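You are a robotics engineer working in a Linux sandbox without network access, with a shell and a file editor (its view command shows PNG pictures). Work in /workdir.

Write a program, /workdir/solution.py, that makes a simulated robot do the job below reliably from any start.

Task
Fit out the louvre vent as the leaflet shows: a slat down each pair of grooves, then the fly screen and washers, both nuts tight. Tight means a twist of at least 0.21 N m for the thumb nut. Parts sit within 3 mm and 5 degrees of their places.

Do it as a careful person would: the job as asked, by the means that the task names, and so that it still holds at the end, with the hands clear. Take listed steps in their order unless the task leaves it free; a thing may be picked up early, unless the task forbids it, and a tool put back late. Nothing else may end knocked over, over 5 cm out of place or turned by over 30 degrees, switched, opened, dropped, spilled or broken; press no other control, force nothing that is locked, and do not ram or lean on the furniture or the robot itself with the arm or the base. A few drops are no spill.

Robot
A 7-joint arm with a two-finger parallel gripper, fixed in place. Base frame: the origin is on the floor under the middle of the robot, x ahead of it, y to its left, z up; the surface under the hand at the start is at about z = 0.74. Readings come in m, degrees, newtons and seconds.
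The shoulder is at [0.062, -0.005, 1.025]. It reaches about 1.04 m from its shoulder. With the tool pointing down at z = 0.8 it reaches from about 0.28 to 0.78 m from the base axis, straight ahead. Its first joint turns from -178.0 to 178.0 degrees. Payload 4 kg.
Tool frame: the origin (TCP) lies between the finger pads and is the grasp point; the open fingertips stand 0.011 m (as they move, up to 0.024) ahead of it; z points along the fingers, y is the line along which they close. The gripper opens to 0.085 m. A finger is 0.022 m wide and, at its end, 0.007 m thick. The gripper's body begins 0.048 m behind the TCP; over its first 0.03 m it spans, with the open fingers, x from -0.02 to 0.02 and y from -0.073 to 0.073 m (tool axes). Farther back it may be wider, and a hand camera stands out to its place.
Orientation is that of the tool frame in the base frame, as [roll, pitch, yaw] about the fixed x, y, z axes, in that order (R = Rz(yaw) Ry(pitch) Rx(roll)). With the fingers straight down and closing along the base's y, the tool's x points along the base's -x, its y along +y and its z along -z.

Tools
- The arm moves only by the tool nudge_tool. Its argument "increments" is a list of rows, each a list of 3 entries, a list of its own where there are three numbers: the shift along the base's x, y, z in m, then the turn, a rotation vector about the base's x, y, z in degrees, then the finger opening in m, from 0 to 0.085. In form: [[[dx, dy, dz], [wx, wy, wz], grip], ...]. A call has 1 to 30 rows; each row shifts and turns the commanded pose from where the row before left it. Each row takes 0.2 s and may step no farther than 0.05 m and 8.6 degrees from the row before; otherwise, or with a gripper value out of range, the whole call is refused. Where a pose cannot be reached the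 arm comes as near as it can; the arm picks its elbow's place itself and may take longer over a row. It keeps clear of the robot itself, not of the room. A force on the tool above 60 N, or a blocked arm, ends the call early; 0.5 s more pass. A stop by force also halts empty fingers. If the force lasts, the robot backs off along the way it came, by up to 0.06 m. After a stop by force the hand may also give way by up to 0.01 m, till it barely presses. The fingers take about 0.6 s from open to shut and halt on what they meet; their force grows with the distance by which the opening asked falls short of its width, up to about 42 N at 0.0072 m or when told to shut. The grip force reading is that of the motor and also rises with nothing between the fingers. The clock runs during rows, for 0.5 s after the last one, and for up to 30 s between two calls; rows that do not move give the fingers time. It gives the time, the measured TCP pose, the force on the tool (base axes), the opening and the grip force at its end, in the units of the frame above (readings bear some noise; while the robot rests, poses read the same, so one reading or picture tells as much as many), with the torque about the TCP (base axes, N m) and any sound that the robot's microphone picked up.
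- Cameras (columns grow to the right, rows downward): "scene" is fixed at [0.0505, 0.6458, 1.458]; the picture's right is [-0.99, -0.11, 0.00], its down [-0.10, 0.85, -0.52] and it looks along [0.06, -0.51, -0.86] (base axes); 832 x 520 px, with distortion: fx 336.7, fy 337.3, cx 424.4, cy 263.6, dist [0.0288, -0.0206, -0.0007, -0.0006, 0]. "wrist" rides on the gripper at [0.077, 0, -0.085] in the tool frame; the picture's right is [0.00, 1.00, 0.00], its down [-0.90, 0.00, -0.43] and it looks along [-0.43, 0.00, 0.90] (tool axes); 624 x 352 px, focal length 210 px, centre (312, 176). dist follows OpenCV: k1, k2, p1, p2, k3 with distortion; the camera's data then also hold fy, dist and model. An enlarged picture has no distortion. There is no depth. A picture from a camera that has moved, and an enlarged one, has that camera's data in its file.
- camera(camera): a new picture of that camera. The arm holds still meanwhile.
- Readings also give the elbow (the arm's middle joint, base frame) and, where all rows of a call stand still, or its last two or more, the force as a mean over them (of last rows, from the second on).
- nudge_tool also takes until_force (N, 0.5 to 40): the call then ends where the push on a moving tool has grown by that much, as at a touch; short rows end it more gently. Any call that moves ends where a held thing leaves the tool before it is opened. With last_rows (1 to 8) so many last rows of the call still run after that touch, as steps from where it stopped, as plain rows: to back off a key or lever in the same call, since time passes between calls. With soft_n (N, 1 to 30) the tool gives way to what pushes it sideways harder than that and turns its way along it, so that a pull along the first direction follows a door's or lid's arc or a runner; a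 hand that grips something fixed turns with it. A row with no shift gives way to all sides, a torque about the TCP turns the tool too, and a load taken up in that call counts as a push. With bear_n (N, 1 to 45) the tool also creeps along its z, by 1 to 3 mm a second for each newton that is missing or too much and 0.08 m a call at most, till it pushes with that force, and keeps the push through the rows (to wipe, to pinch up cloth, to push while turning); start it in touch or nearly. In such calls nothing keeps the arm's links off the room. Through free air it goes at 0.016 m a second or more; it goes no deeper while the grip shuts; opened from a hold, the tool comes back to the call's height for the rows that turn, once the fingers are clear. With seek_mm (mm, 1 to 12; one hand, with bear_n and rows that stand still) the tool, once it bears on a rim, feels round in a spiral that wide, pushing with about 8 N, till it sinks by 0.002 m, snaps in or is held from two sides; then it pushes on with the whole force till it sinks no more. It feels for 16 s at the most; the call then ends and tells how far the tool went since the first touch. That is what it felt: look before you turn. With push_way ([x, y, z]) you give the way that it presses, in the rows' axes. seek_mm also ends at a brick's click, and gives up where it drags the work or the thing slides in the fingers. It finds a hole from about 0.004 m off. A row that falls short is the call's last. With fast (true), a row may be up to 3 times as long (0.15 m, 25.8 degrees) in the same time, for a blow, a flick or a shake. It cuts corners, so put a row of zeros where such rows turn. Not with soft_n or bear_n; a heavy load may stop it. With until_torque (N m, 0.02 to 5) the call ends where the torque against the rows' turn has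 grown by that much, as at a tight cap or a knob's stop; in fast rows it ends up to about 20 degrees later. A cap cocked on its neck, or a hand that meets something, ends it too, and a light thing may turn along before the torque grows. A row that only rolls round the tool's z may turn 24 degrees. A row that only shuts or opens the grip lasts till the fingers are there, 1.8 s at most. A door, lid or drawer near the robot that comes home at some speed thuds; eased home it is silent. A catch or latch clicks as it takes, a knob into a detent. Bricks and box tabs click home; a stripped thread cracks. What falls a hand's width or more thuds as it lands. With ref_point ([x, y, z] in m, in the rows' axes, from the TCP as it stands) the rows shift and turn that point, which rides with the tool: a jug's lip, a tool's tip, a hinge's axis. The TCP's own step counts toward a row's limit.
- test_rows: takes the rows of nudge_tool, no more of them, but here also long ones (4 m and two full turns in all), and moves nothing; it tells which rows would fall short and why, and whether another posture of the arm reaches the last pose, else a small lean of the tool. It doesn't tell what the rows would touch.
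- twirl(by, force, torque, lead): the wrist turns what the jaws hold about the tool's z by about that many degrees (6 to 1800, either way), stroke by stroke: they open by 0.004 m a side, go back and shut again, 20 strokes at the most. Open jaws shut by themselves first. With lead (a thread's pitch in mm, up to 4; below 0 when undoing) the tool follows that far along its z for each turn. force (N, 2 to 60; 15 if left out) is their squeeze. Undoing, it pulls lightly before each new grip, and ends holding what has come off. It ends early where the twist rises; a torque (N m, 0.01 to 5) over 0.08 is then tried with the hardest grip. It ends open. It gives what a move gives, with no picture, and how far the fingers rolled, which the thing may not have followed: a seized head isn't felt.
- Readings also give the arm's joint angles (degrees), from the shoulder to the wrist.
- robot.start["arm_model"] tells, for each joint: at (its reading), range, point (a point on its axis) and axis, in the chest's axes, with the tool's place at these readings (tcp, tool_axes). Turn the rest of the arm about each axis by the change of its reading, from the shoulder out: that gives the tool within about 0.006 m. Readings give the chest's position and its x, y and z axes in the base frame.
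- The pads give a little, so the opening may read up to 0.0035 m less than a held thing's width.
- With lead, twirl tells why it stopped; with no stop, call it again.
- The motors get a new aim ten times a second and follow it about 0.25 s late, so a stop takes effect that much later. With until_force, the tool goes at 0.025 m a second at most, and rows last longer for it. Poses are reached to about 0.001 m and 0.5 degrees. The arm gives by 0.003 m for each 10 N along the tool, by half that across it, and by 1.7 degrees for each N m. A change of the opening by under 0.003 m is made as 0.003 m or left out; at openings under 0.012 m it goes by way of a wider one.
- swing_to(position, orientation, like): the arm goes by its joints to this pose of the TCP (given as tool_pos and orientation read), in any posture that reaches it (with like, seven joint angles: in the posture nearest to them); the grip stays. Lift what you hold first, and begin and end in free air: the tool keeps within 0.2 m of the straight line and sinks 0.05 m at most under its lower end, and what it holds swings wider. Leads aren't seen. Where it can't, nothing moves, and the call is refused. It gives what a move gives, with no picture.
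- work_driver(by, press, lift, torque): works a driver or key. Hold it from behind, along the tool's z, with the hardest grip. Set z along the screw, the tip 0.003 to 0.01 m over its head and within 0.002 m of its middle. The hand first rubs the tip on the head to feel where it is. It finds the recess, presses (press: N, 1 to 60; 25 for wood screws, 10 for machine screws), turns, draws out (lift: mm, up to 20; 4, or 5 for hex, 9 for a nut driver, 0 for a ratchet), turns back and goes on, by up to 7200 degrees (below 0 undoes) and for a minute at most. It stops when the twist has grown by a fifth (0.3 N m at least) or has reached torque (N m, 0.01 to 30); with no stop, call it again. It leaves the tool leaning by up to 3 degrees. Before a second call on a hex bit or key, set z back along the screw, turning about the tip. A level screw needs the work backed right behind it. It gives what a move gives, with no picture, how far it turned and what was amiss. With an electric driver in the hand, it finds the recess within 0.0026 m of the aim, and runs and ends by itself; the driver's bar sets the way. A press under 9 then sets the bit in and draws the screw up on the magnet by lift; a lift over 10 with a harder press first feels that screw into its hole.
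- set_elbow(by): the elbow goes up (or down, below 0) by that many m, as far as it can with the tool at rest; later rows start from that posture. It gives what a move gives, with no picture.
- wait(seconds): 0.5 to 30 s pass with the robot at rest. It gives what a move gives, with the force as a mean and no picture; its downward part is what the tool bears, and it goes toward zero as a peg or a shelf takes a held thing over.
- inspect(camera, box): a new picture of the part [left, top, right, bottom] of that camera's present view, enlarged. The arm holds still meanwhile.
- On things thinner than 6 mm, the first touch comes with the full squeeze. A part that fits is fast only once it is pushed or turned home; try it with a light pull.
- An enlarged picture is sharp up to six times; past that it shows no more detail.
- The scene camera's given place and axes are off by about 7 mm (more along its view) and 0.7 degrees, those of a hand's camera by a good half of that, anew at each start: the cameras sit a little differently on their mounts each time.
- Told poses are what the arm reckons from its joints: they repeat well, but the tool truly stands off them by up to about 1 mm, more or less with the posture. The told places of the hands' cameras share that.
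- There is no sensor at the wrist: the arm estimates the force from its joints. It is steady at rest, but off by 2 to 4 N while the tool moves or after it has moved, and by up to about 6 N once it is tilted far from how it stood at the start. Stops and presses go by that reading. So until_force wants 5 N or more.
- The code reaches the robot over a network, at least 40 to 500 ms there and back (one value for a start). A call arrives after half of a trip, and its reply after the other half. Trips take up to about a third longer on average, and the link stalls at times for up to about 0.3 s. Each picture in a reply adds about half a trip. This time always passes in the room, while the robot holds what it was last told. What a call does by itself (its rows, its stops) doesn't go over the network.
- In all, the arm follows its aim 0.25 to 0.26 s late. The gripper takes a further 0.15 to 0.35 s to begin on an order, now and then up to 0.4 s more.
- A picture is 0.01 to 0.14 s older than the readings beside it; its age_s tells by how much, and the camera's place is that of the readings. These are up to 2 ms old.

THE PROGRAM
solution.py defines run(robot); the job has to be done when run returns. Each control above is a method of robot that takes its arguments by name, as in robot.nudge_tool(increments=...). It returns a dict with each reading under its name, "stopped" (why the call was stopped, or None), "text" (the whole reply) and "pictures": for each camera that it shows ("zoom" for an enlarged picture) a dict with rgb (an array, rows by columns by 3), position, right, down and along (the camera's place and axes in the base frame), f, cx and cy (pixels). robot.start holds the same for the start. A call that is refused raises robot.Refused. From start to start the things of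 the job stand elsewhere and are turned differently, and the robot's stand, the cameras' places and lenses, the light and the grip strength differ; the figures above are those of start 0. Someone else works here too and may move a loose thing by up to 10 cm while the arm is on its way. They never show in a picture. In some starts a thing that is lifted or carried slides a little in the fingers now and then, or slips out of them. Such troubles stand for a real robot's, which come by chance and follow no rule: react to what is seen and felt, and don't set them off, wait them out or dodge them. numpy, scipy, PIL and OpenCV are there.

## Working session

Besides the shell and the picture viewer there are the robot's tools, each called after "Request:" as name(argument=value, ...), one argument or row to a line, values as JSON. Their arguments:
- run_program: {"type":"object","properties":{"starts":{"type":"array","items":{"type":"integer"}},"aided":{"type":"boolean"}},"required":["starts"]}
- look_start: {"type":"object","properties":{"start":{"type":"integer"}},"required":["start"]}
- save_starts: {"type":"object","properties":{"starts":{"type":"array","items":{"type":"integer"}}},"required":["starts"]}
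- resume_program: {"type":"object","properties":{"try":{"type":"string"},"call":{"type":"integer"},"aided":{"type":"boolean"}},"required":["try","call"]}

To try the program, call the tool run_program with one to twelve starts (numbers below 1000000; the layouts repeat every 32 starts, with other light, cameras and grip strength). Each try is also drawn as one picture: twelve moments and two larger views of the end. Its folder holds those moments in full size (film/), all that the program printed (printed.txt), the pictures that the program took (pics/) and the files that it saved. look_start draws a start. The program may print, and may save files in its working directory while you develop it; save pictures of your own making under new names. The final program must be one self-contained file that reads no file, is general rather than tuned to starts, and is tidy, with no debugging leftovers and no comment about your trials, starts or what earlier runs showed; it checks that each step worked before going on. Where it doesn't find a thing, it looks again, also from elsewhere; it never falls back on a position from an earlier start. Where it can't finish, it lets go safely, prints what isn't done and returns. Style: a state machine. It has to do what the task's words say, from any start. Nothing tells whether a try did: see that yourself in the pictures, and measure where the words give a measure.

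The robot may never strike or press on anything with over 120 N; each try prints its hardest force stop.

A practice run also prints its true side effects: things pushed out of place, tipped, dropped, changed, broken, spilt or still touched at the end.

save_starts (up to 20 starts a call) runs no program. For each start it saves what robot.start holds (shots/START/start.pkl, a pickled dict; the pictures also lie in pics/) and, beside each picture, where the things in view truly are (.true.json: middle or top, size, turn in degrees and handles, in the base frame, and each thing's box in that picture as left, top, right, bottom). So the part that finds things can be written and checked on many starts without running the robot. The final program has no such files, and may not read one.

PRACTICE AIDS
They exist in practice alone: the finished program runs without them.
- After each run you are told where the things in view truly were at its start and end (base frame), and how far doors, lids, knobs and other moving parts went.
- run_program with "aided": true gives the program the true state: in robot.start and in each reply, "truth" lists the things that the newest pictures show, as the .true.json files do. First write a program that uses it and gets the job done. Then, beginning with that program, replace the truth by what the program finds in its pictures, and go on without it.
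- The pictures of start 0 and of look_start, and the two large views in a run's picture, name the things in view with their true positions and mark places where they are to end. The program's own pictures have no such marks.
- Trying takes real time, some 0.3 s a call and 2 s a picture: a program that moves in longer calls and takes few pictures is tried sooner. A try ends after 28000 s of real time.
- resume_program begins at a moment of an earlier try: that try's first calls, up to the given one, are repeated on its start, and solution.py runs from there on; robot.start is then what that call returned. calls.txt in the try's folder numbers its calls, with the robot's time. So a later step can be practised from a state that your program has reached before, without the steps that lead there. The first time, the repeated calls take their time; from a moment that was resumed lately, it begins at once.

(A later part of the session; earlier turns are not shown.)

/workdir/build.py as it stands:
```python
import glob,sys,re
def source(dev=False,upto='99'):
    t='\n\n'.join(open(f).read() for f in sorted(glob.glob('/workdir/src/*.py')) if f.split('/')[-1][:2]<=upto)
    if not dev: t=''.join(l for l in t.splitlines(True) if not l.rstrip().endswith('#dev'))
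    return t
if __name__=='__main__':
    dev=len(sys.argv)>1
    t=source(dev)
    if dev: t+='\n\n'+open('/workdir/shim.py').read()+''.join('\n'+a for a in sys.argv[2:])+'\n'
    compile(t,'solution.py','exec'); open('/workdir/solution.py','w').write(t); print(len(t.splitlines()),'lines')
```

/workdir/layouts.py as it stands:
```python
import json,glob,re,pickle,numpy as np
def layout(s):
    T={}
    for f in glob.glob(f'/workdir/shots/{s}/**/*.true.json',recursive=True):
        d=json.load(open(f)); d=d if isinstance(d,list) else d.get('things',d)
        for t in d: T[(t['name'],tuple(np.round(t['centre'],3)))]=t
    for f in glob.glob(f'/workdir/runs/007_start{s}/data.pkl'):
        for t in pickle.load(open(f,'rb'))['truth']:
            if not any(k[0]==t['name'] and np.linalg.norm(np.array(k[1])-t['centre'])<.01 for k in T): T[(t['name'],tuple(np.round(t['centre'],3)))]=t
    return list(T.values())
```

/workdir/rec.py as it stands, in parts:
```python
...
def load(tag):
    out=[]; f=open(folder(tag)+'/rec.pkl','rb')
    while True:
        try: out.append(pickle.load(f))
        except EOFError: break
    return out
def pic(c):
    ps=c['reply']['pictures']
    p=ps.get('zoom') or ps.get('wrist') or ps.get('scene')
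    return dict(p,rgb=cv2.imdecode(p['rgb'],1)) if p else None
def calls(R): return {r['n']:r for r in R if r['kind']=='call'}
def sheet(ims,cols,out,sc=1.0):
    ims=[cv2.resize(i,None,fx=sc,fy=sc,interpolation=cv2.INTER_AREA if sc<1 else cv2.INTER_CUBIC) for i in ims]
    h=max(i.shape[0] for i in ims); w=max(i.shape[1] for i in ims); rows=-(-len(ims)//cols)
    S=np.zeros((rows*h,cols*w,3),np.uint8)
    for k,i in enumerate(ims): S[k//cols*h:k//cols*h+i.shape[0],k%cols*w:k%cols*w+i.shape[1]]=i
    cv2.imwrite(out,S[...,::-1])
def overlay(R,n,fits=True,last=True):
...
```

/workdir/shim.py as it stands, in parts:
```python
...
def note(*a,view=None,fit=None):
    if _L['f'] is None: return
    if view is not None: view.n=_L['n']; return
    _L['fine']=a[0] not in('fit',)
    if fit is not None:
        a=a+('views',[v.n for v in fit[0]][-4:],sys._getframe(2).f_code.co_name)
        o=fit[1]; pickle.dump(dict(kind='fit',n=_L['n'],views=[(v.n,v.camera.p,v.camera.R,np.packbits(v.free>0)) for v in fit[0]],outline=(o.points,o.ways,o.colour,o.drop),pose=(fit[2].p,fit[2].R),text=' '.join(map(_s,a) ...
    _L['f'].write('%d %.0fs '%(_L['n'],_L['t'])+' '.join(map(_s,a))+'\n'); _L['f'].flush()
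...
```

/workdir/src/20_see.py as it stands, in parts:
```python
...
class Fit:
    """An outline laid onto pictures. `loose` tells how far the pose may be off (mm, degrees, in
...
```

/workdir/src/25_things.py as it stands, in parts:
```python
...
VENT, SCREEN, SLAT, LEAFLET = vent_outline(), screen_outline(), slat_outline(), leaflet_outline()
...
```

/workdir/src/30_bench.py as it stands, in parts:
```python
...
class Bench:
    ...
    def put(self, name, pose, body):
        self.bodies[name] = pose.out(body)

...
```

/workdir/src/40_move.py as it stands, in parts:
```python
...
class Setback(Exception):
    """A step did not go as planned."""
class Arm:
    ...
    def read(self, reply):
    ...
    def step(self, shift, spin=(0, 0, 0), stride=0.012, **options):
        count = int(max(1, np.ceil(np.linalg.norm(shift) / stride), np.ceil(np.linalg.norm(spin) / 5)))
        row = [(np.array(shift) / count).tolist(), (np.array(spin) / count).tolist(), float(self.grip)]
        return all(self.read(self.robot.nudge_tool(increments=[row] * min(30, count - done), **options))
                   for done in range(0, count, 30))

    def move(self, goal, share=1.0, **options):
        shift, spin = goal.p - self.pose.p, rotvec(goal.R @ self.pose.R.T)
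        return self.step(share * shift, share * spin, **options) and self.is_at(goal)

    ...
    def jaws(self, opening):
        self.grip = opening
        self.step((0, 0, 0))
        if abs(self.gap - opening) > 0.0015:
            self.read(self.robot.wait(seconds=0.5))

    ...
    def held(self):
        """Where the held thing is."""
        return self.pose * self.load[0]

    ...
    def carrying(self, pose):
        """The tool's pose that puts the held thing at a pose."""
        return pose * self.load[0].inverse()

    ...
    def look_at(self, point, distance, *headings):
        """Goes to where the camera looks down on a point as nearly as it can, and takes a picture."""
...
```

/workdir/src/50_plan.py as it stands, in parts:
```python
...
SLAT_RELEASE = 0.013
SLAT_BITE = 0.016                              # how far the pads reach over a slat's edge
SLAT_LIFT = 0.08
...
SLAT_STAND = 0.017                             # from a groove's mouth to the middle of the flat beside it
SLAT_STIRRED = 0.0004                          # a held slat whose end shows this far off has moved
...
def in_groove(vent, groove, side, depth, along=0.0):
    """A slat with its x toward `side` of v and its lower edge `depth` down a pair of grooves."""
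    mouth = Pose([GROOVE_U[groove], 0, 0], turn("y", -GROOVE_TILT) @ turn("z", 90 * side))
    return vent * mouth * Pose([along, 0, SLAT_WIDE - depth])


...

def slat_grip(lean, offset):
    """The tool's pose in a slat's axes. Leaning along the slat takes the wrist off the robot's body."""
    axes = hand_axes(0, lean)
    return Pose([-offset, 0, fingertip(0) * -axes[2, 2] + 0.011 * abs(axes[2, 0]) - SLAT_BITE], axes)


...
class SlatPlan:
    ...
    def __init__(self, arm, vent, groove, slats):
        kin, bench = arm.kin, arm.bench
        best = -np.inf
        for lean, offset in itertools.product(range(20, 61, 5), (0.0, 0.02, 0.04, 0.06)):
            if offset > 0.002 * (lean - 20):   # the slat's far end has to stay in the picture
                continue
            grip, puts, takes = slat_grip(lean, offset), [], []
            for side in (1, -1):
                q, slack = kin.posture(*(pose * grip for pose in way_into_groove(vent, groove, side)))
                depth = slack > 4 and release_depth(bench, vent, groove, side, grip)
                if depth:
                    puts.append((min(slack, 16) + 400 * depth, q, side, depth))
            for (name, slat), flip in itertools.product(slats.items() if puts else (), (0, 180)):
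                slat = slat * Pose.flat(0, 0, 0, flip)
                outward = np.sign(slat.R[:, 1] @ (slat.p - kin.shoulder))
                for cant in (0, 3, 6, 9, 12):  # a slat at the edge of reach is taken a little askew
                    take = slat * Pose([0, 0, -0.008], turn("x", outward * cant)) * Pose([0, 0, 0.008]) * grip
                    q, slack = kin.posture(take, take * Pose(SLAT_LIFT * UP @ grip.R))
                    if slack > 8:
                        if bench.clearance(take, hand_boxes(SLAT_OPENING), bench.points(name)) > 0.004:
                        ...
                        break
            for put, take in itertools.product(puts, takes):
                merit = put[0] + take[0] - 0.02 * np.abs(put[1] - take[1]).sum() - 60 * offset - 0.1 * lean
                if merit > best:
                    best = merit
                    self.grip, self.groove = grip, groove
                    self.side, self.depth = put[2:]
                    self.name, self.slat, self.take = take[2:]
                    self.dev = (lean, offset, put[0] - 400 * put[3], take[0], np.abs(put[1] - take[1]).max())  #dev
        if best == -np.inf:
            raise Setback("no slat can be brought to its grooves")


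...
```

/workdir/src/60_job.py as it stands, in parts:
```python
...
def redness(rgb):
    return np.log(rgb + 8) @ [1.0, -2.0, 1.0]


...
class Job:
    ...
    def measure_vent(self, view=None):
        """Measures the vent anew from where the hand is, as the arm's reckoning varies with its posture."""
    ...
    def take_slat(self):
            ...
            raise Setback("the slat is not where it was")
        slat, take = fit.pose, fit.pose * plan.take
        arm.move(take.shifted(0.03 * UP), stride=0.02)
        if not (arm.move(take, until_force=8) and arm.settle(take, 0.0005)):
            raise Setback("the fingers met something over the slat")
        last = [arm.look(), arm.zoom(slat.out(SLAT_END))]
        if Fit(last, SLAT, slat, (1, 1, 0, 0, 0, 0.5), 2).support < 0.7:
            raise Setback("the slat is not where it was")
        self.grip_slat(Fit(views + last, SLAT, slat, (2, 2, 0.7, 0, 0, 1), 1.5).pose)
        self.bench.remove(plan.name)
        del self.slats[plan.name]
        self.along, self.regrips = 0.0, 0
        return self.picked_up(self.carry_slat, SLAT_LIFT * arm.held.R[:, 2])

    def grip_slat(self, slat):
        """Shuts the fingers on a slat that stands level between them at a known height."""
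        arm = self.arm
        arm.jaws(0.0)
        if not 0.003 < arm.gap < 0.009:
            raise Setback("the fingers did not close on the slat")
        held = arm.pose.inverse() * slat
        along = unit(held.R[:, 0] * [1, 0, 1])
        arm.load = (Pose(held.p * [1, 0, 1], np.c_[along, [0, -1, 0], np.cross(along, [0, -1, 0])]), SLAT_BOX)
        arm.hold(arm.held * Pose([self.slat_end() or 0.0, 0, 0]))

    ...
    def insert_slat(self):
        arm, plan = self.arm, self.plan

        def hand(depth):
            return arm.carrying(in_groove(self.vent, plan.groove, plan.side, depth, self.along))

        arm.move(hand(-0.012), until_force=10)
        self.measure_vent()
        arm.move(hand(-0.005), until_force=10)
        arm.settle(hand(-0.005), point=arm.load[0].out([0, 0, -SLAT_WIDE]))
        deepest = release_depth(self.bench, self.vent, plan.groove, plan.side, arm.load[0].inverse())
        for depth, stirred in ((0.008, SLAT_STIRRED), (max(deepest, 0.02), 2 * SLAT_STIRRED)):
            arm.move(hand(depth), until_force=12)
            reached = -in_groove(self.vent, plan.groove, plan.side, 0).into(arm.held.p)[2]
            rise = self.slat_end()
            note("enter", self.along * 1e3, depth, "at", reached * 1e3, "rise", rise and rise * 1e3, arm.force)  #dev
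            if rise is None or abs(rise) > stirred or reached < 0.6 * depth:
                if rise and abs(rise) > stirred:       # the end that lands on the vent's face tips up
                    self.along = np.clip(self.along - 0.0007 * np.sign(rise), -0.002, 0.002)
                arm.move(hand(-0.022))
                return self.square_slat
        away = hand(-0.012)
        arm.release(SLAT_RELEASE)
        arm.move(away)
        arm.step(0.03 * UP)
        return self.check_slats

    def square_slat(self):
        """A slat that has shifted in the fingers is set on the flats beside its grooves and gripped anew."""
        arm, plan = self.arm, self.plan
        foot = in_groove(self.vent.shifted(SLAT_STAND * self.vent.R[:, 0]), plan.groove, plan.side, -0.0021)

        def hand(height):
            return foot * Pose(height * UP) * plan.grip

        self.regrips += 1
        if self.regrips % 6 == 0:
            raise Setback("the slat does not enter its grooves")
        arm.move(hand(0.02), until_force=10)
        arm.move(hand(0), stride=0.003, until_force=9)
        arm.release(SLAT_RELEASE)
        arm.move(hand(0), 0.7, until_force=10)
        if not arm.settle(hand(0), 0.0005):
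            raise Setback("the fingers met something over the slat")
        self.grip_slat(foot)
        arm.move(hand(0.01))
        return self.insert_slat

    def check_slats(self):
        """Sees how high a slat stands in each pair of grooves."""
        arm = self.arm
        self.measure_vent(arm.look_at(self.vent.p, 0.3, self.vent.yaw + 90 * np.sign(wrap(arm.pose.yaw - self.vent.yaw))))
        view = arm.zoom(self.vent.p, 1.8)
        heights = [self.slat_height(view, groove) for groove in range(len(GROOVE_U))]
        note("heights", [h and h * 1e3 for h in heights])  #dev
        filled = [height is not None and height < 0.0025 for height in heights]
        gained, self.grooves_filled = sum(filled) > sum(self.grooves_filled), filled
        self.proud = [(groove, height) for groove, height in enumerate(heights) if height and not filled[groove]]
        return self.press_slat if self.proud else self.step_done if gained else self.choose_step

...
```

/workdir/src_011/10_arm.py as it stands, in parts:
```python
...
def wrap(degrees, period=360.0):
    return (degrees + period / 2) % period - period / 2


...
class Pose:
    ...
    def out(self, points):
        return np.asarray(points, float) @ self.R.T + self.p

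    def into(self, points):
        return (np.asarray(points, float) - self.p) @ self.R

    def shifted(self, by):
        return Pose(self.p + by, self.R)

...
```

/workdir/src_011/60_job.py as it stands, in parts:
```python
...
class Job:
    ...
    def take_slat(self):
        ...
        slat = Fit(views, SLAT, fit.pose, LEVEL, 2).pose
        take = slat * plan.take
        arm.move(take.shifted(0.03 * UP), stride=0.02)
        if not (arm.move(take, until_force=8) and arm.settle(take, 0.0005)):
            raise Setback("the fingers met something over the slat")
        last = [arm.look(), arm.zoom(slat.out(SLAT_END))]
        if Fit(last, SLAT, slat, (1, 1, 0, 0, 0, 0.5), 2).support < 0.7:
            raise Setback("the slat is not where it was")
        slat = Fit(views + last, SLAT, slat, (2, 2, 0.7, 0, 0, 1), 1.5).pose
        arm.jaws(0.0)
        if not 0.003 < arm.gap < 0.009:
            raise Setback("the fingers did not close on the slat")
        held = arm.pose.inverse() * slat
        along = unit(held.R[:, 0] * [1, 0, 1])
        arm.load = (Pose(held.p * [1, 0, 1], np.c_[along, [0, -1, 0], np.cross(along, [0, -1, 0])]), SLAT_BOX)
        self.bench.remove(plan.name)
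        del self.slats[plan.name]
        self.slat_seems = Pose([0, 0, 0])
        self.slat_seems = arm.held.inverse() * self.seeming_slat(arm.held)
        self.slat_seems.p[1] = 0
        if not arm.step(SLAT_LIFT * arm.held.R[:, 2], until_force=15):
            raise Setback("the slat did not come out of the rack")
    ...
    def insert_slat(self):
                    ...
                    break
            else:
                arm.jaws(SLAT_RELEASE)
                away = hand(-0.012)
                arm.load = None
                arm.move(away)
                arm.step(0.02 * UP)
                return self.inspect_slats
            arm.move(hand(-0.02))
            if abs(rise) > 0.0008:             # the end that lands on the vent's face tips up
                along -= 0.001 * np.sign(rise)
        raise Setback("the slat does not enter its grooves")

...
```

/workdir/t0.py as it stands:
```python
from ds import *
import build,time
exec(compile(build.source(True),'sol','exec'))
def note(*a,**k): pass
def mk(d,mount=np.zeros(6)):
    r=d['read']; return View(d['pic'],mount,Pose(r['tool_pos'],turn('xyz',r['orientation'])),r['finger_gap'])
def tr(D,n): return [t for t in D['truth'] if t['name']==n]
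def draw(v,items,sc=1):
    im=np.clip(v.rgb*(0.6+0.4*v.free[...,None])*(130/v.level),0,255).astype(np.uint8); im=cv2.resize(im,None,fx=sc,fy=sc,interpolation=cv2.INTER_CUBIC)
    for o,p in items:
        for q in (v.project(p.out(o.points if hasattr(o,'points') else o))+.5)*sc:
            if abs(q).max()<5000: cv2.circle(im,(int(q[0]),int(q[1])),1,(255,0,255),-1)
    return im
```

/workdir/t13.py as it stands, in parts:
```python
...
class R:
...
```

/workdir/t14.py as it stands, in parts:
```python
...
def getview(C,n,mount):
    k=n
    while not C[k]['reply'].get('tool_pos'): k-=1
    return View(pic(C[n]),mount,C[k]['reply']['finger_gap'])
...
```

```bash
cd /workdir; grep -h " plan [0-9]" runs/01[34]_*/log.txt | awk '{print $4, $8, $9, $10}' | sort | uniq -c | sort -k2,2 -k1,1nr | awk '{printf "%s | ", $0} NR%5==0{print ""}'; echo; cat t13.py; grep -h heights runs/01[34]_*/log.txt | grep -v None | cut -c1-100 | head -30
```

```text
      9 0 0.0260 (20 0.0000 |       8 0 0.0260 (30 0.0000 |       2 0 0.0260 (35 0.0000 |       2 0 0.0260 (40 0.0000 |       2 0 0.0260 (50 0.0400 | 
      1 0 0.0260 (45 0.0000 |       1 0 0.0260 (50 0.0200 |      14 1 0.0360 (20 0.0000 |       4 1 0.0360 (25 0.0000 |       2 1 0.0340 (45 0.0400 | 
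      2 1 0.0360 (35 0.0000 |       1 1 0.0340 (45 0.0200 |       1 1 0.0360 (30 0.0000 |       1 1 0.0360 (40 0.0000 |      16 2 0.0360 (20 0.0000 | 
      6 2 0.0360 (30 0.0000 |       2 2 0.0340 (45 0.0400 |       2 2 0.0360 (35 0.0200 |       1 2 0.0340 (45 0.0000 |       1 2 0.0360 (25 0.0000 | 
      1 2 0.0360 (40 0.0000 |      16 3 0.0360 (20 0.0000 |       1 3 0.0360 (25 0.0000 |       1 3 0.0360 (40 0.0000 |       1 3 0.0360 (45 0.0200 | 
      9 4 0.0360 (20 0.0000 |       1 4 0.0360 (25 0.0000 |       1 4 0.0360 (35 0.0000 |       1 4 0.0360 (45 0.0000 |       8 5 0.0360 (20 0.0000 | 
      1 5 0.0360 (25 0.0000 |       1 5 0.0360 (30 0.0000 |       1 5 0.0360 (35 0.0200 |       1 5 0.0360 (40 0.0000 | 
from t0 import *
from layouts import layout
class R:
    def __init__(s,st): s.start=st
for s in [0,1,5,6,7,8,9,10,14,18,20,26,27,28,29,31]:
    L=layout(s); g=lambda n:[t for t in L if t['name']==n]
    if not g('louvre frame') or len(g('louvre slat'))<6: print(s,'incomplete',len(g('louvre slat'))); continue
    arm=Arm(R(pickle.load(open(f'shots/{s}/start.pkl','rb')))); b=arm.bench; t0=time.time()
    F=g('louvre frame')[0]; vent=Pose.flat(*F['centre'][:2],.795,F['yaw']+90); b.put('vent',vent,VENT_BODY)
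    if g('leaflet'): T=g('leaflet')[0]; lf=Pose.flat(*T['centre'][:2],.74,T['yaw']+90)*Pose([-.094,0,0])
    else: lf=vent*Pose([.2,0,-.055])
    b.put('leaflet',lf,LEAFLET_BODY)
    slats={f's{i}':Pose.flat(*t['centre'][:2],.802,t['yaw']) for i,t in enumerate(sorted(g('louvre slat'),key=lambda t:t['centre'][0]))}
    for n,p in slats.items(): b.put(n,p,grid(*SLAT_BOX))
    o=[]
    for gr in range(6):
        try:
            P=SlatPlan(arm,vent,gr,slats); slats.pop(P.name); b.remove(P.name)
            hand=lambda u,h: vent*Pose.flat(u,0,SLAT_WIDE+h,90*P.side)*P.grip
            o.append('%+d b%d s%d '%(P.side,P.dev[0],P.dev[1]*1e3)+' '.join('%d(%d)'%(arm.kin.posture(hand(u,.045),hand(u,0))[1],1e3*b.clearance(hand(u,0),hand_boxes(.013),b.points())) for u in SLAT_STANDS))
        except Setback as e: o.append(str(e)[:12])
    print(s,vent.p[:2],*o,round(time.time()-t0),sep='|',flush=True)
320 556s heights (-0.3060 -0.4679 -0.3314 -0.1510 0.2478 0.7341)
335 527s heights (-0.1491 -0.2004 -0.0451 0.4196 0.6592 1.22)
357 571s heights (-0.2867 -0.3153 -0.1911 0.2087 0.4621 0.9019)
295 446s heights (-0.3182 -0.3071 -0.1008 0.0013 0.3496 0.6225)
311 478s heights (-0.2009 -0.3038 -0.4254 -0.3249 0.1304 0.4895)
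322 576s heights (-0.2097 -0.2804 -0.1741 0.1216 0.3714 0.7319)
318 518s heights (-0.1080 -0.2287 -0.0620 0.4751 0.7886 1.73)
338 556s heights (-0.0480 0.0586 0.3786 0.9915 1.57 2.41)
359 594s heights (-0.1447 -0.0010 0.3043 0.7153 1.45 2.39)
377 630s heights (-0.0804 -0.0401 0.3898 0.8324 1.48 2.30)
398 668s heights (-0.1700 -0.2472 -0.1513 0.4083 0.9091 1.80)
419 706s heights (-0.2042 -0.3274 -0.1055 0.4516 0.7993 1.85)
444 747s heights (-0.0578 0.0071 0.3549 0.9712 1.47 2.33)
463 783s heights (-0.1852 -0.3078 -0.0810 0.3901 0.9722 1.90)
484 820s heights (-0.0679 -0.2113 0.0715 0.6518 1.14 2.14)
298 516s heights (-0.2768 -0.3211 -0.1120 0.2373 0.4278 1.12)
327 504s heights (-0.1442 -0.1541 -0.0793 0.2730 0.4300 1.01)
335 511s heights (-0.3425 -0.4633 -0.3118 0.0334 0.2497 0.6539)
306 517s heights (-0.5188 -0.6035 -0.5455 -0.3692 -0.0159 0.3285)
336 567s heights (0.0351 0.1999 0.5730 1.12 1.77 2.60)
351 593s heights (0.0642 0.2586 0.6548 1.21 1.95 2.63)
367 621s heights (-0.0522 0.0751 0.4365 0.8682 1.34 2.29)
335 531s heights (-0.2209 -0.3287 -0.1122 0.1888 0.4767 0.9231)
```

```bash
cd /workdir; cp -r src src_014; python - <<'E'
import re
p='src/60_job.py'; t=open(p).read()
a=t.index("    def square_slat(self):"); b=t.index("    def check_slats(self):")
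t=t[:a]+'''    def square_slat(self):
        """A slat that has shifted in the fingers is pressed on the flats beside its grooves.
        That levels it and brings its edges to a known height."""
        arm, plan = self.arm, self.plan
        foot = in_groove(self.vent.shifted(SLAT_STAND * self.vent.R[:, 0]), plan.groove, plan.side, -0.0021)
        up, across = foot.R[:, 2], self.vent.R[:, 0]
        self.squarings += 1
        if self.squarings % 6 == 0:
            raise Setback("the slat does not enter its grooves")
        arm.move(arm.carrying(foot.shifted(0.018 * up)), until_force=12)
        for _ in range(4):
            before = arm.pose.p
            touched = not arm.step(-0.024 * up, stride=0.002, until_force=13)
            note("press", touched, foot.into(arm.held.p) * 1e3, arm.force)  #dev
            if touched and (before - arm.pose.p) @ up < 0.0008:
                break
        else:
            raise Setback("the slat does not come to rest on the vent")
        self.hold_slat(foot.shifted(-across * arm.pose.into(foot.p)[1] / (across @ arm.pose.R[:, 1])))
        note("squared", foot.into(arm.held.p) * 1e3, (arm.load[0] * plan.grip).p * 1e3)  #dev
        arm.step(0.01 * up)
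        return self.insert_slat

'''+t[b:]
t=t.replace('''        self.grip_slat(Fit(views + last, SLAT, slat, (2, 2, 0.7, 0, 0, 1), 1.5).pose)
''','''        slat = Fit(views + last, SLAT, slat, (2, 2, 0.7, 0, 0, 1), 1.5).pose
        arm.jaws(0.0)
        if not 0.003 < arm.gap < 0.009:
            raise Setback("the fingers did not close on the slat")
        self.hold_slat(slat)
''')
t=t.replace('''    def grip_slat(self, slat):
        """Shuts the fingers on a slat that stands level between them at a known height."""
        arm = self.arm
        arm.jaws(0.0)
        if not 0.003 < arm.gap < 0.009:
            raise Setback("the fingers did not close on the slat")
''','''    def hold_slat(self, slat):
        """Notes how a slat of known height lies in the fingers. Its end shows how far out it reaches."""
        arm = self.arm
''')
t=t.replace("self.along, self.regrips = 0.0, 0","self.along, self.squarings = 0.0, 0")
t=t.replace("for depth, stirred in ((0.008, SLAT_STIRRED),","for depth, stirred in ((0.003, SLAT_STIRRED),")
t=t.replace("or reached < 0.6 * depth:","or reached < 0.7 * depth - 0.002:")
t=t.replace("arm.move(hand(-0.022))","arm.move(hand(-0.02))")
t=t.replace("self.measure_vent(arm.look_at(self.vent.p, 0.3, self.vent.yaw + 90 * np.sign(wrap(arm.pose.yaw - self.vent.yaw))))",
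"heading = self.vent.yaw + 90 * np.sign(wrap(arm.pose.yaw - self.vent.yaw))\n        self.measure_vent(arm.look_at(self.vent.out([0.05, 0, 0]), 0.3, heading))")
open(p,'w').write(t)
p='src/50_plan.py'; t=open(p).read()
t=t.replace("SLAT_BITE = 0.016                              # how far the pads reach over a slat's edge","SLAT_BITES = (0.022, 0.016)                    # how far the pads reach over a slat's edge")
t=t.replace("def slat_grip(lean, offset):","def slat_grip(lean, offset, bite):").replace("abs(axes[2, 0]) - SLAT_BITE]","abs(axes[2, 0]) - bite]")
t=t.replace("for lean, offset in itertools.product(range(20, 61, 5), (0.0, 0.02, 0.04, 0.06)):","for lean, offset, bite in itertools.product(range(20, 61, 5), (0.0, 0.02, 0.04, 0.06), SLAT_BITES):")
t=t.replace("grip, puts, takes = slat_grip(lean, offset), [], []","grip, puts, takes = slat_grip(lean, offset, bite), [], []")
t=t.replace("puts.append((min(slack, 16) + 400 * depth, q, side, depth))","puts.append((min(slack, 16) + 1500 * min(depth, 0.026) + 700 * bite, q, side, depth))")
t=t.replace("self.dev = (lean, offset, put[0] - 400 * put[3], take[0],","self.dev = (lean, offset, bite, take[0],")
open(p,'w').write(t)
E
python - <<'E'
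import re
p='/workdir/t13.py'; t=open(p).read()
a=t.index("            hand=lambda"); b=t.index("        except Setback")
t=t[:a]+"            o.append('%+d l%d o%d b%d d%d'%(P.side,P.dev[0],P.dev[1]*1e3,P.dev[2]*1e3,round(P.depth*1e3)))\n"+t[b:]
t=t.replace("[0,1,5,6,7,8,9,10,14,18,20,26,27,28,29,31]","[0,1,5,7,10,18,26,29]")
open(p,'w').write(t)
E
python t13.py; grep -n "SETBACK\|STATE" runs/014_start19/log.txt | cut -c1-100 | awk '{printf "%s | ", $0} NR%4==0{print ""}' | head -30
```

```text
0|[0.45 0.15]|-1 l30 o0 b16 d26|-1 l20 o0 b22 d36|-1 l20 o0 b22 d36|-1 l20 o0 b22 d36|-1 l20 o0 b22 d36|-1 l20 o0 b22 d36|5
1|[0.5  0.05]|-1 l40 o0 b16 d26|-1 l35 o0 b22 d34|-1 l30 o0 b22 d36|-1 l20 o0 b22 d36|-1 l20 o0 b22 d36|-1 l20 o0 b22 d36|6
5|[0.55 0.15]|-1 l20 o0 b16 d26|-1 l20 o0 b22 d36|-1 l20 o0 b22 d36|-1 l20 o0 b22 d36|-1 l20 o0 b22 d36|-1 l20 o0 b22 d36|6
7|[0.45 0.  ]|-1 l50 o20 b16 d26|-1 l45 o20 b22 d28|-1 l45 o0 b22 d28|-1 l40 o0 b22 d36|-1 l35 o0 b22 d36|-1 l25 o0 b22 d36|4
10|[ 0.353 -0.283]|-1 l50 o0 b16 d26|-1 l45 o0 b22 d28|-1 l40 o0 b22 d32|-1 l35 o0 b22 d36|-1 l30 o0 b22 d36|-1 l20 o0 b22 d36|5
18|[0.45 0.05]|-1 l45 o0 b16 d26|-1 l40 o0 b22 d32|-1 l35 o0 b22 d36|-1 l30 o0 b22 d36|-1 l25 o0 b22 d36|-1 l20 o0 b22 d36|5
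26|[0.55 0.1 ]|-1 l30 o0 b16 d26|-1 l20 o0 b22 d36|-1 l35 o0 b22 d36|-1 l25 o0 b22 d36|-1 l30 o0 b22 d36|-1 l30 o0 b22 d36|6
29|[0.45 0.2 ]|-1 l20 o0 b16 d26|-1 l20 o0 b22 d36|-1 l20 o0 b22 d36|-1 l20 o0 b22 d36|-1 l20 o0 b22 d36|-1 l25 o0 b22 d36|5
1:0 0s STATE survey | 4:3 5s STATE calibrate | 25:27 59s STATE step_done | 26:27 59s STATE choose_step | 
27:27 59s STATE find_slats | 38:33 80s STATE choose_step | 39:33 80s STATE take_slat | 47:52 122s STATE carry_slat | 
52:57 133s STATE square_slat | 54:71 153s STATE insert_slat | 60:84 169s STATE check_slats | 95:93 193s STATE step_done | 
96:93 193s STATE choose_step | 97:93 193s STATE take_slat | 105:108 226s STATE carry_slat | 110:113 236s STATE insert_slat | 
116:125 254s STATE check_slats | 146:134 278s STATE step_done | 147:134 278s STATE choose_step | 148:134 278s STATE take_slat | 
152:140 296s SETBACK the slat is not where it was | 153:140 296s STATE recover | 154:142 299s STATE find_vent | 160:146 306s STATE check_slats | 
190:151 317s STATE choose_step | 191:151 317s STATE find_slats | 211:157 337s STATE choose_step | 212:157 337s STATE take_slat | 
220:176 376s STATE carry_slat | 225:181 387s STATE square_slat | 227:192 404s SETBACK the fingers did not close on the slat | 228:192 404s STATE recover | 
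229:194 407s STATE find_vent | 235:201 424s STATE check_slats | 265:206 436s STATE choose_step | 266:206 436s STATE find_slats | 
292:212 455s STATE choose_step | 293:212 455s STATE take_slat | 297:219 477s SETBACK the slat is not where it was | 298:219 477s STATE recover | 
299:221 480s STATE find_vent | 305:225 487s STATE check_slats | 335:230 499s STATE choose_step | 336:230 499s STATE find_slats | 
366:236 519s STATE choose_step | 367:236 519s STATE take_slat | 375:254 557s STATE carry_slat | 380:259 568s STATE insert_slat | 
385:271 584s STATE square_slat | 388:280 596s STATE insert_slat | 394:292 610s STATE square_slat | 396:301 623s SETBACK the fingers did not close on the slat | 
397:301 623s STATE recover | 398:303 626s STATE find_vent | 404:310 642s STATE check_slats | 429:315 654s STATE press_slat | 
432:320 666s SETBACK a slat had to be pressed home | 433:320 666s STATE recover | 434:322 669s STATE find_vent | 440:326 676s STATE check_slats | 
465:330 686s STATE press_slat | 468:335 698s SETBACK a slat had to be pressed home | 469:335 698s STATE recover | 470:337 701s STATE find_vent | 
476:341 707s STATE check_slats | 501:346 719s STATE step_done | 502:346 719s STATE choose_step | 503:346 719s STATE find_slats | 
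539:352 739s STATE choose_step | 540:352 739s STATE take_slat | 548:368 774s STATE carry_slat | 553:374 787s STATE insert_slat | 
559:381 797s STATE square_slat | 561:387 806s SETBACK the fingers did not close on the slat | 562:387 806s STATE recover | 563:389 809s STATE find_vent | 
569:395 826s STATE check_slats | 594:400 838s STATE choose_step | 595:400 838s STATE find_slats | 638:406 857s SETBACK no slat stands in the rack | 
639:406 857s STATE recover | 640:408 864s STATE find_vent | 646:413 873s STATE check_slats | 669:417 883s STATE press_slat | 
672:422 896s SETBACK a slat had to be pressed home | 673:422 896s STATE recover | 674:424 898s STATE find_vent | 680:428 905s STATE check_slats | 
710:432 914s STATE choose_step | 711:432 914s STATE find_slats | 744:434 920s STATE choose_step | 745:434 920s STATE take_slat | 
753:454 961s STATE carry_slat | 758:459 972s STATE insert_slat | 763:471 987s STATE square_slat | 766:485 1006s STATE insert_slat | 
771:497 1019s STATE square_slat | 774:511 1038s STATE insert_slat | 779:523 1051s STATE square_slat | 781:537 1070s STATE insert_slat | 
786:549 1083s STATE square_slat | 789:563 1102s STATE insert_slat | 794:575 1115s STATE square_slat | 797:589 1134s STATE insert_slat | 
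802:601 1148s STATE square_slat | 803:601 1148s SETBACK the slat does not enter its grooves | 804:601 1148s STATE recover | 805:603 1150s STATE find_vent | 
811:609 1166s STATE choose_step | 812:609 1166s STATE carry_slat | 817:615 1184s STATE square_slat | 820:624 1199s STATE insert_slat | 
825:636 1212s STATE square_slat | 828:650 1231s STATE insert_slat | 833:662 1244s STATE square_slat | 836:672 1258s STATE insert_slat | 
841:684 1273s STATE square_slat | 843:697 1291s STATE insert_slat | 848:704 1299s STATE square_slat | 851:718 1318s STATE insert_slat | 
```

```bash
cd /workdir; sed -n 148,152p runs/014_start19/log.txt | cut -c1-170; sed -n 293,297p runs/014_start19/log.txt | cut -c1-170;  sed -n 754,775p runs/014_start19/log.txt | cut -c1-170; grep -n -B4 "not where it was" runs/014_start21/log.txt | cut -c1-170; python - <<'E'
from rec import *
R=load('014_start19'); C=calls(R)
ims=[overlay(R,n,True) for n in (140,219,457)]
R=load('014_start17'); ims+=[overlay(R,n,True) for n in (351,353,355) if calls(R)[n]['reply']['pictures']]
sheet(ims,2,'v1.png',1.3)
E
grep -n "^35[0-6] " runs/014_start17/log.txt | cut -c1-170
```

```text
134 278s STATE take_slat
134 278s plan 2 slat 5 -1 0.0360 (30 0.0000 16.00 16 139.60)
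138 294s travel [0.4546 0.5181 0.8625] q [53 42 10 91 -46 28 65] legs 4 off 0
140 296s fit [0.03 -1.29 0.00 0.00 0.00 1.15] sup 0.50 14 doubt [10.00 2.36 0.00 0.00 0.00 1.75] views (140) take_slat
140 296s SETBACK the slat is not where it was
212 455s STATE take_slat
212 455s plan 2 slat 2 -1 0.0360 (30 0.0000 16.00 16 139.73)
217 476s travel [0.4552 0.5172 0.8625] q [52 41 10 91 -46 28 65] legs 5 off 1
219 477s fit [0.01 1.07 0.00 0.00 0.00 -0.49] sup 0.44 12 doubt [10.00 2.66 0.00 0.00 0.00 1.93] views (219) take_slat
219 477s SETBACK the slat is not where it was
457 972s travel [0.3700 0.0991 0.8940] q [58 25 0 133 59 53 153] legs 3 off 2
458 972s fit [-0.15 -0.27 -0.38 0.00 0.00 0.08] sup 0.81 211 doubt [0.11 0.18 0.21 0.00 0.00 0.07] views (458) measure_vent
459 972s fit [0.32 0.26 0.00 0.00 0.00 0.00] sup 1.00 22 doubt [0.03 0.03 0.00 0.00 0.00 0.00] views (459) <genexpr>
459 972s slat shift 0.3225
459 972s STATE insert_slat
461 975s fit [0.03 -0.08 0.12 0.00 0.00 -0.00] sup 0.80 208 doubt [0.10 0.17 0.18 0.00 0.00 0.06] views (461) measure_vent
469 985s   stop: nudge_tool stopped in row 2: the force on the tool changed by as much as was asked; the commanded pose now lies on the row's line, as far along as the to
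470 985s fit [0.17 0.76 0.00 0.00 0.00 0.00] sup 0.95 21 doubt [0.03 0.04 0.00 0.00 0.00 0.00] views (470) <genexpr>
470 985s enter 0.0000 0.0080 at -5.67 rise 0.1721 [0.8000 0.5000 2.40]
471 987s STATE square_slat
473 992s   stop: nudge_tool stopped in row 7: the force on the tool changed by as much as was asked; the commanded pose now lies on the row's line, as far along as the to
484 1004s fit [1.23 0.23 0.00 0.00 0.00 0.00] sup 1.00 24 doubt [0.03 0.03 0.00 0.00 0.00 0.00] views (484) <genexpr>
485 1006s STATE insert_slat
487 1007s fit [-0.06 -0.20 0.05 0.00 0.00 0.01] sup 0.81 212 doubt [0.09 0.17 0.17 0.00 0.00 0.06] views (487) measure_vent
495 1017s   stop: nudge_tool stopped in row 2: the force on the tool changed by as much as was asked; the commanded pose now lies on the row's line, as far along as the t
496 1017s fit [0.24 0.39 0.00 0.00 0.00 0.00] sup 0.95 21 doubt [0.03 0.03 0.00 0.00 0.00 0.00] views (496) <genexpr>
496 1017s enter 0.0000 0.0080 at -4.05 rise 0.2426 [0.4000 -0.6000 1.20]
497 1019s STATE square_slat
499 1023s   stop: nudge_tool stopped in row 7: the force on the tool changed by as much as was asked; the commanded pose now lies on the row's line, as far along as the t
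510 1036s fit [0.51 0.31 0.00 0.00 0.00 0.00] sup 1.00 22 doubt [0.03 0.04 0.00 0.00 0.00 0.00] views (510) <genexpr>
511 1038s STATE insert_slat
513 1039s fit [-0.14 0.11 -0.13 0.00 0.00 0.02] sup 0.80 210 doubt [0.09 0.17 0.18 0.00 0.00 0.06] views (513) measure_vent
221-168 311s STATE take_slat
222-168 311s plan 2 slat 4 -1 0.0360 (20 0.0000 16.00 16 96.87)
223-172 325s travel [0.4321 0.5240 0.8621] q [49 44 0 80 -18 41 48] legs 4 off 0
224-174 326s fit [0.00 0.26 0.00 0.00 0.00 -0.70] sup 0.30 15 doubt [10.00 0.98 0.00 0.00 0.00 1.55] views (174) take_slat
225:174 326s SETBACK the slat is not where it was
342:351 586s fit [0.58 -0.03 -0.11 0.00 0.00 0.00] sup 0.95 104 doubt [0.13 0.03 0.33 0.00 0.00 0.00] views (351) take_ring
343:353 590s fit [-0.14 0.23 0.01 0.00 0.00 0.00] sup 0.81 93 doubt [0.13 0.02 0.20 0.00 0.00 0.00] views (353) take_ring
344:355 591s fit [-0.20 0.06 -0.21 0.00 0.00 0.00] sup 0.51 60 doubt [0.22 0.02 0.26 0.00 0.00 0.00] views (355) take_ring
345:355 591s SETBACK the washer is not where it was
346:355 591s STATE recoverTraceback (most recent call last):
  File "<stdin>", line 3, in <module>
  File "/workdir/rec.py", line 26, in overlay
    c=calls(R)[n]; p=pic(c); im=p['rgb'].copy()
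                                ~^^^^^^^
TypeError: 'NoneType' object is not subscriptable
```

View /workdir/v1.png

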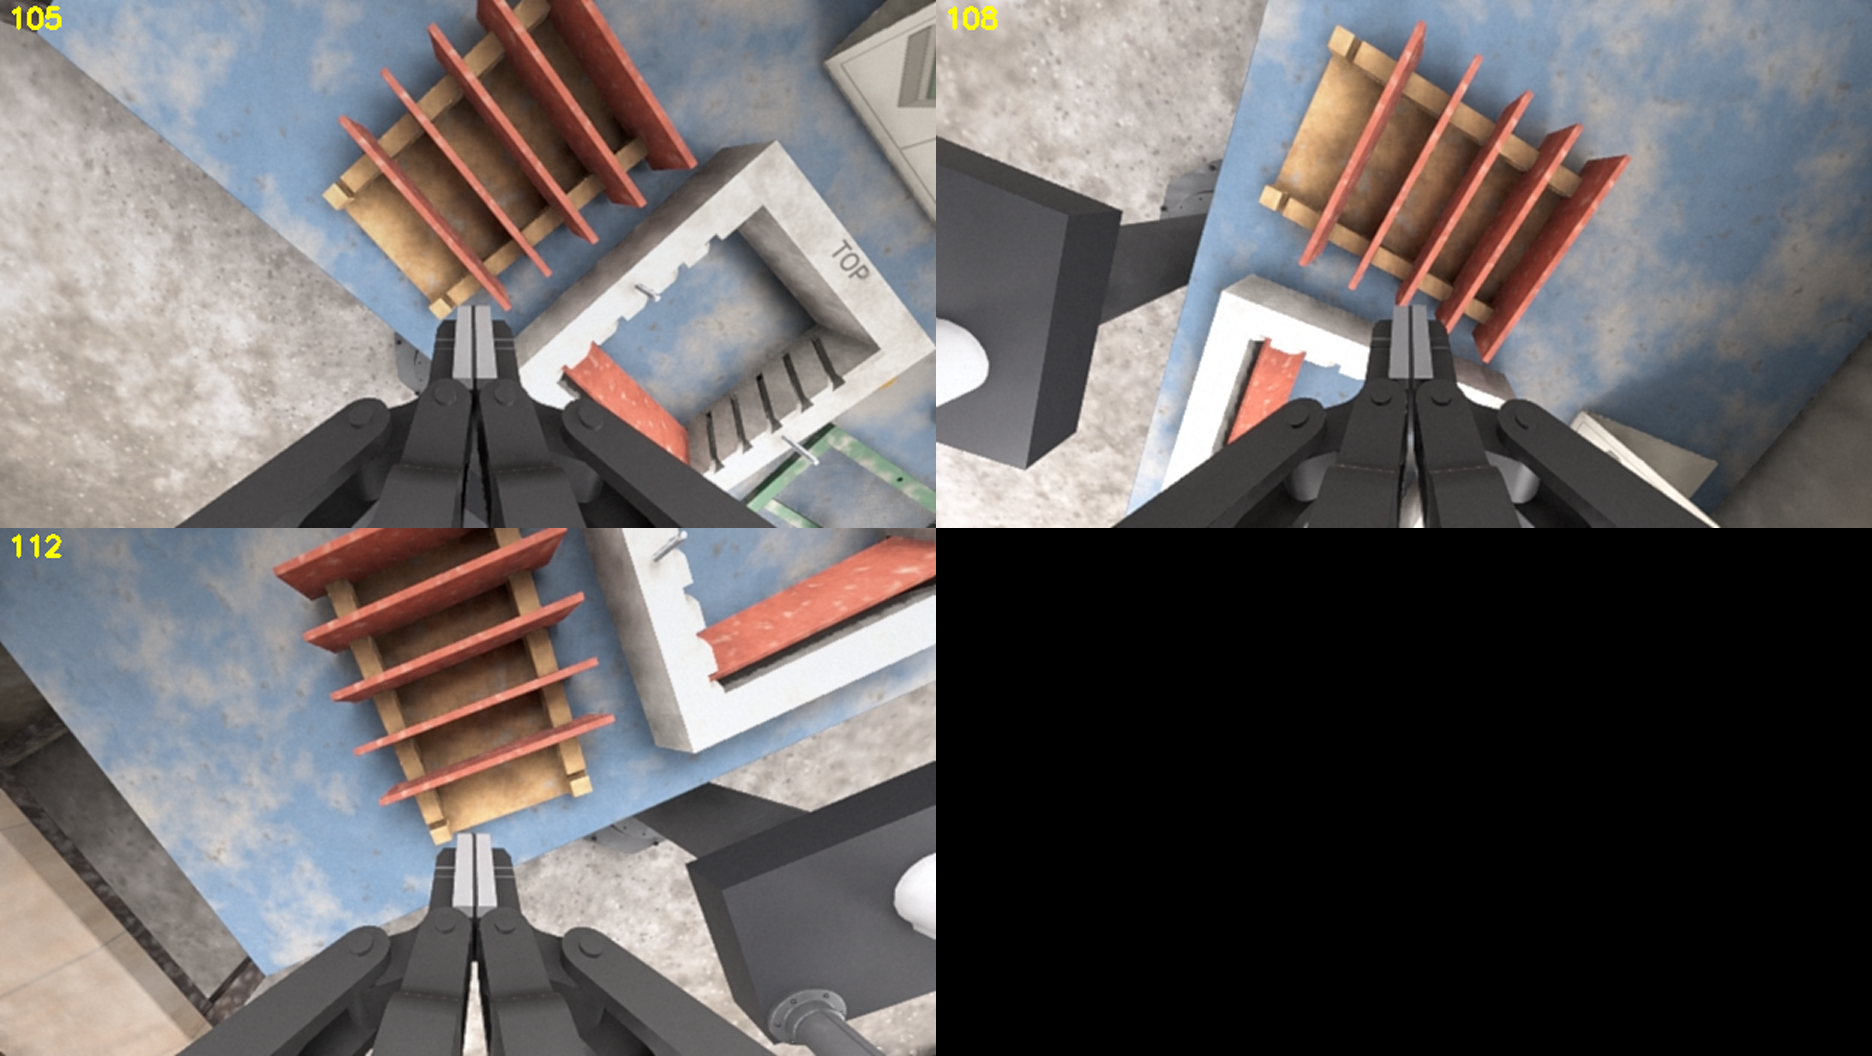

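```bash
cd /workdir; python - <<'E'
from rec import *
R=load('014_start19'); C=calls(R)
ims=[overlay(R,n,True) for n in (140,458)]
print([(t['centre'],t['yaw']) for t in C[140]['reply']['truth'] if 'slat' in t['name']])
R=load('014_start21'); ims+=[overlay(R,174,True)]
print([(t['centre'],t['yaw']) for t in calls(R)[174]['reply']['truth'] if 'slat' in t['name']])
R=load('014_start17'); ims+=[overlay(R,n,True) for n in (355,)]
sheet(ims,2,'v1.png',1.3)
E
grep -h " slats " runs/014_start19/log.txt | head -2| cut -c1-220;  grep -h " slats " runs/014_start21/log.txt | head -2| cut -c1-220
```

```text
[([0.365, 0.101, 0.77], 90.0), ([0.423, 0.406, 0.775], -106.0), ([0.399, 0.101, 0.77], 90.0), ([0.511, 0.38, 0.775], -106.0), ([0.555, 0.367, 0.775], -106.0), ([0.599, 0.354, 0.775], -106.0), ([0.489, 0.387, 0.753], -106.0)]
[([0.415, 0.1, 0.77], 90.0), ([0.419, 0.384, 0.775], -96.0), ([0.449, 0.1, 0.77], 90.0), ([0.51, 0.374, 0.775], -96.0), ([0.556, 0.369, 0.775], -96.0), ([0.602, 0.365, 0.775], -96.0), ([0.487, 0.377, 0.753], -96.0)]
33 80s slats 6 ([0.5097 0.3799 0.8022] [0.4658 0.3925 0.8022] [0.5536 0.3667 0.8022] [0.5974 0.3542 0.8022] [0.3781 0.4190 0.8022] [0.4331 0.4432 0.8022])
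157 337s slats 3 ([0.5099 0.3798 0.8022] [0.5538 0.3666 0.8022] [0.5976 0.3540 0.8022])
33 71s slats 5 ([0.5097 0.3749 0.8018] [0.4641 0.3796 0.8018] [0.5554 0.3700 0.8018] [0.6008 0.3650 0.8018] [0.3729 0.3898 0.8018])
125 232s slats 5 ([0.5099 0.3748 0.8018] [0.4643 0.3814 0.8018] [0.5555 0.3697 0.8018] [0.6009 0.3647 0.8018] [0.4270 0.4654 0.8018])
```

View /workdir/v1.png

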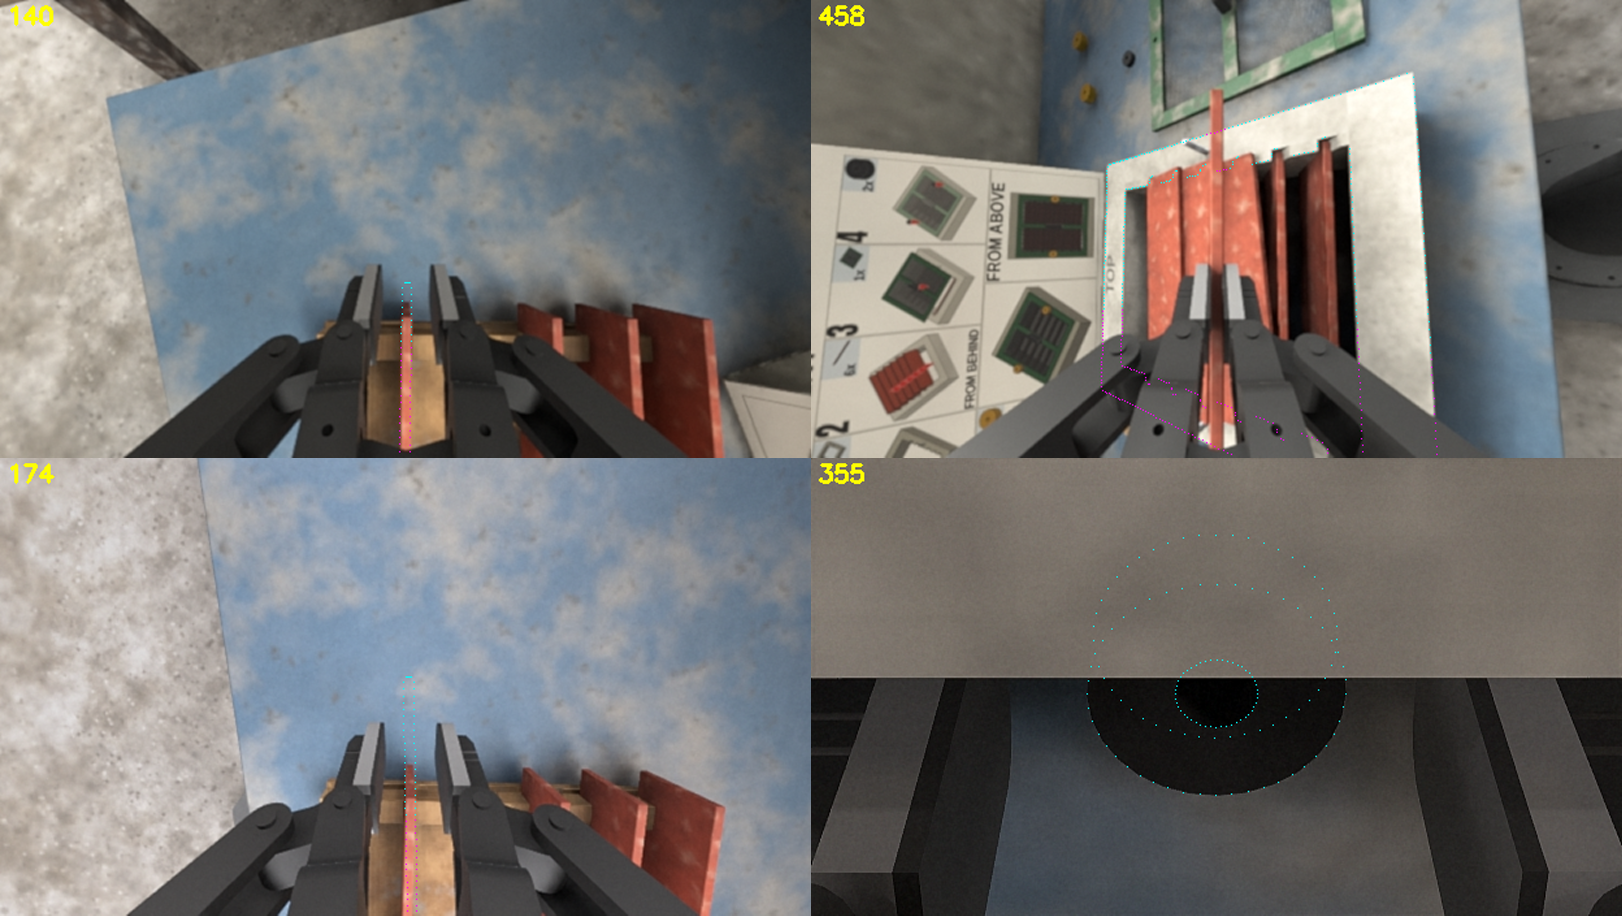

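```bash
cd /workdir; cat > t22.py <<'E'
from t14 import *
ims=[]
for tag in sorted(glob.glob('runs/01[234]_*'))[::1]:
    tag=tag[5:]; s=int(tag.split('start')[1])
    if any(s==k for k,_ in ims): continue
    R=load(tag); C=calls(R)
    n=[r for r in R if r['kind']=='fit' and 'find_slats' in r['text']][0]['n']
    v=getview(C,n,np.zeros(6)); r=redness(v.rgb); m=np.median(r[v.free>0]); r=r-m
    im=pic(C[n])['rgb'].copy()
    im[(r>0.12)]=(255,255,0); im[r>0.2]=(0,255,0); im[r>0.3]=(0,0,255)
    cv2.putText(im,'%d %.2f %.2f'%(s,m,np.median(r[r>0.2])),(5,28),0,1,(255,0,255),2); ims.append((s,im))
sheet([i for _,i in ims],5,'v1.png',0.6); print(len(ims))
E
python t22.py
```

```text
22
```

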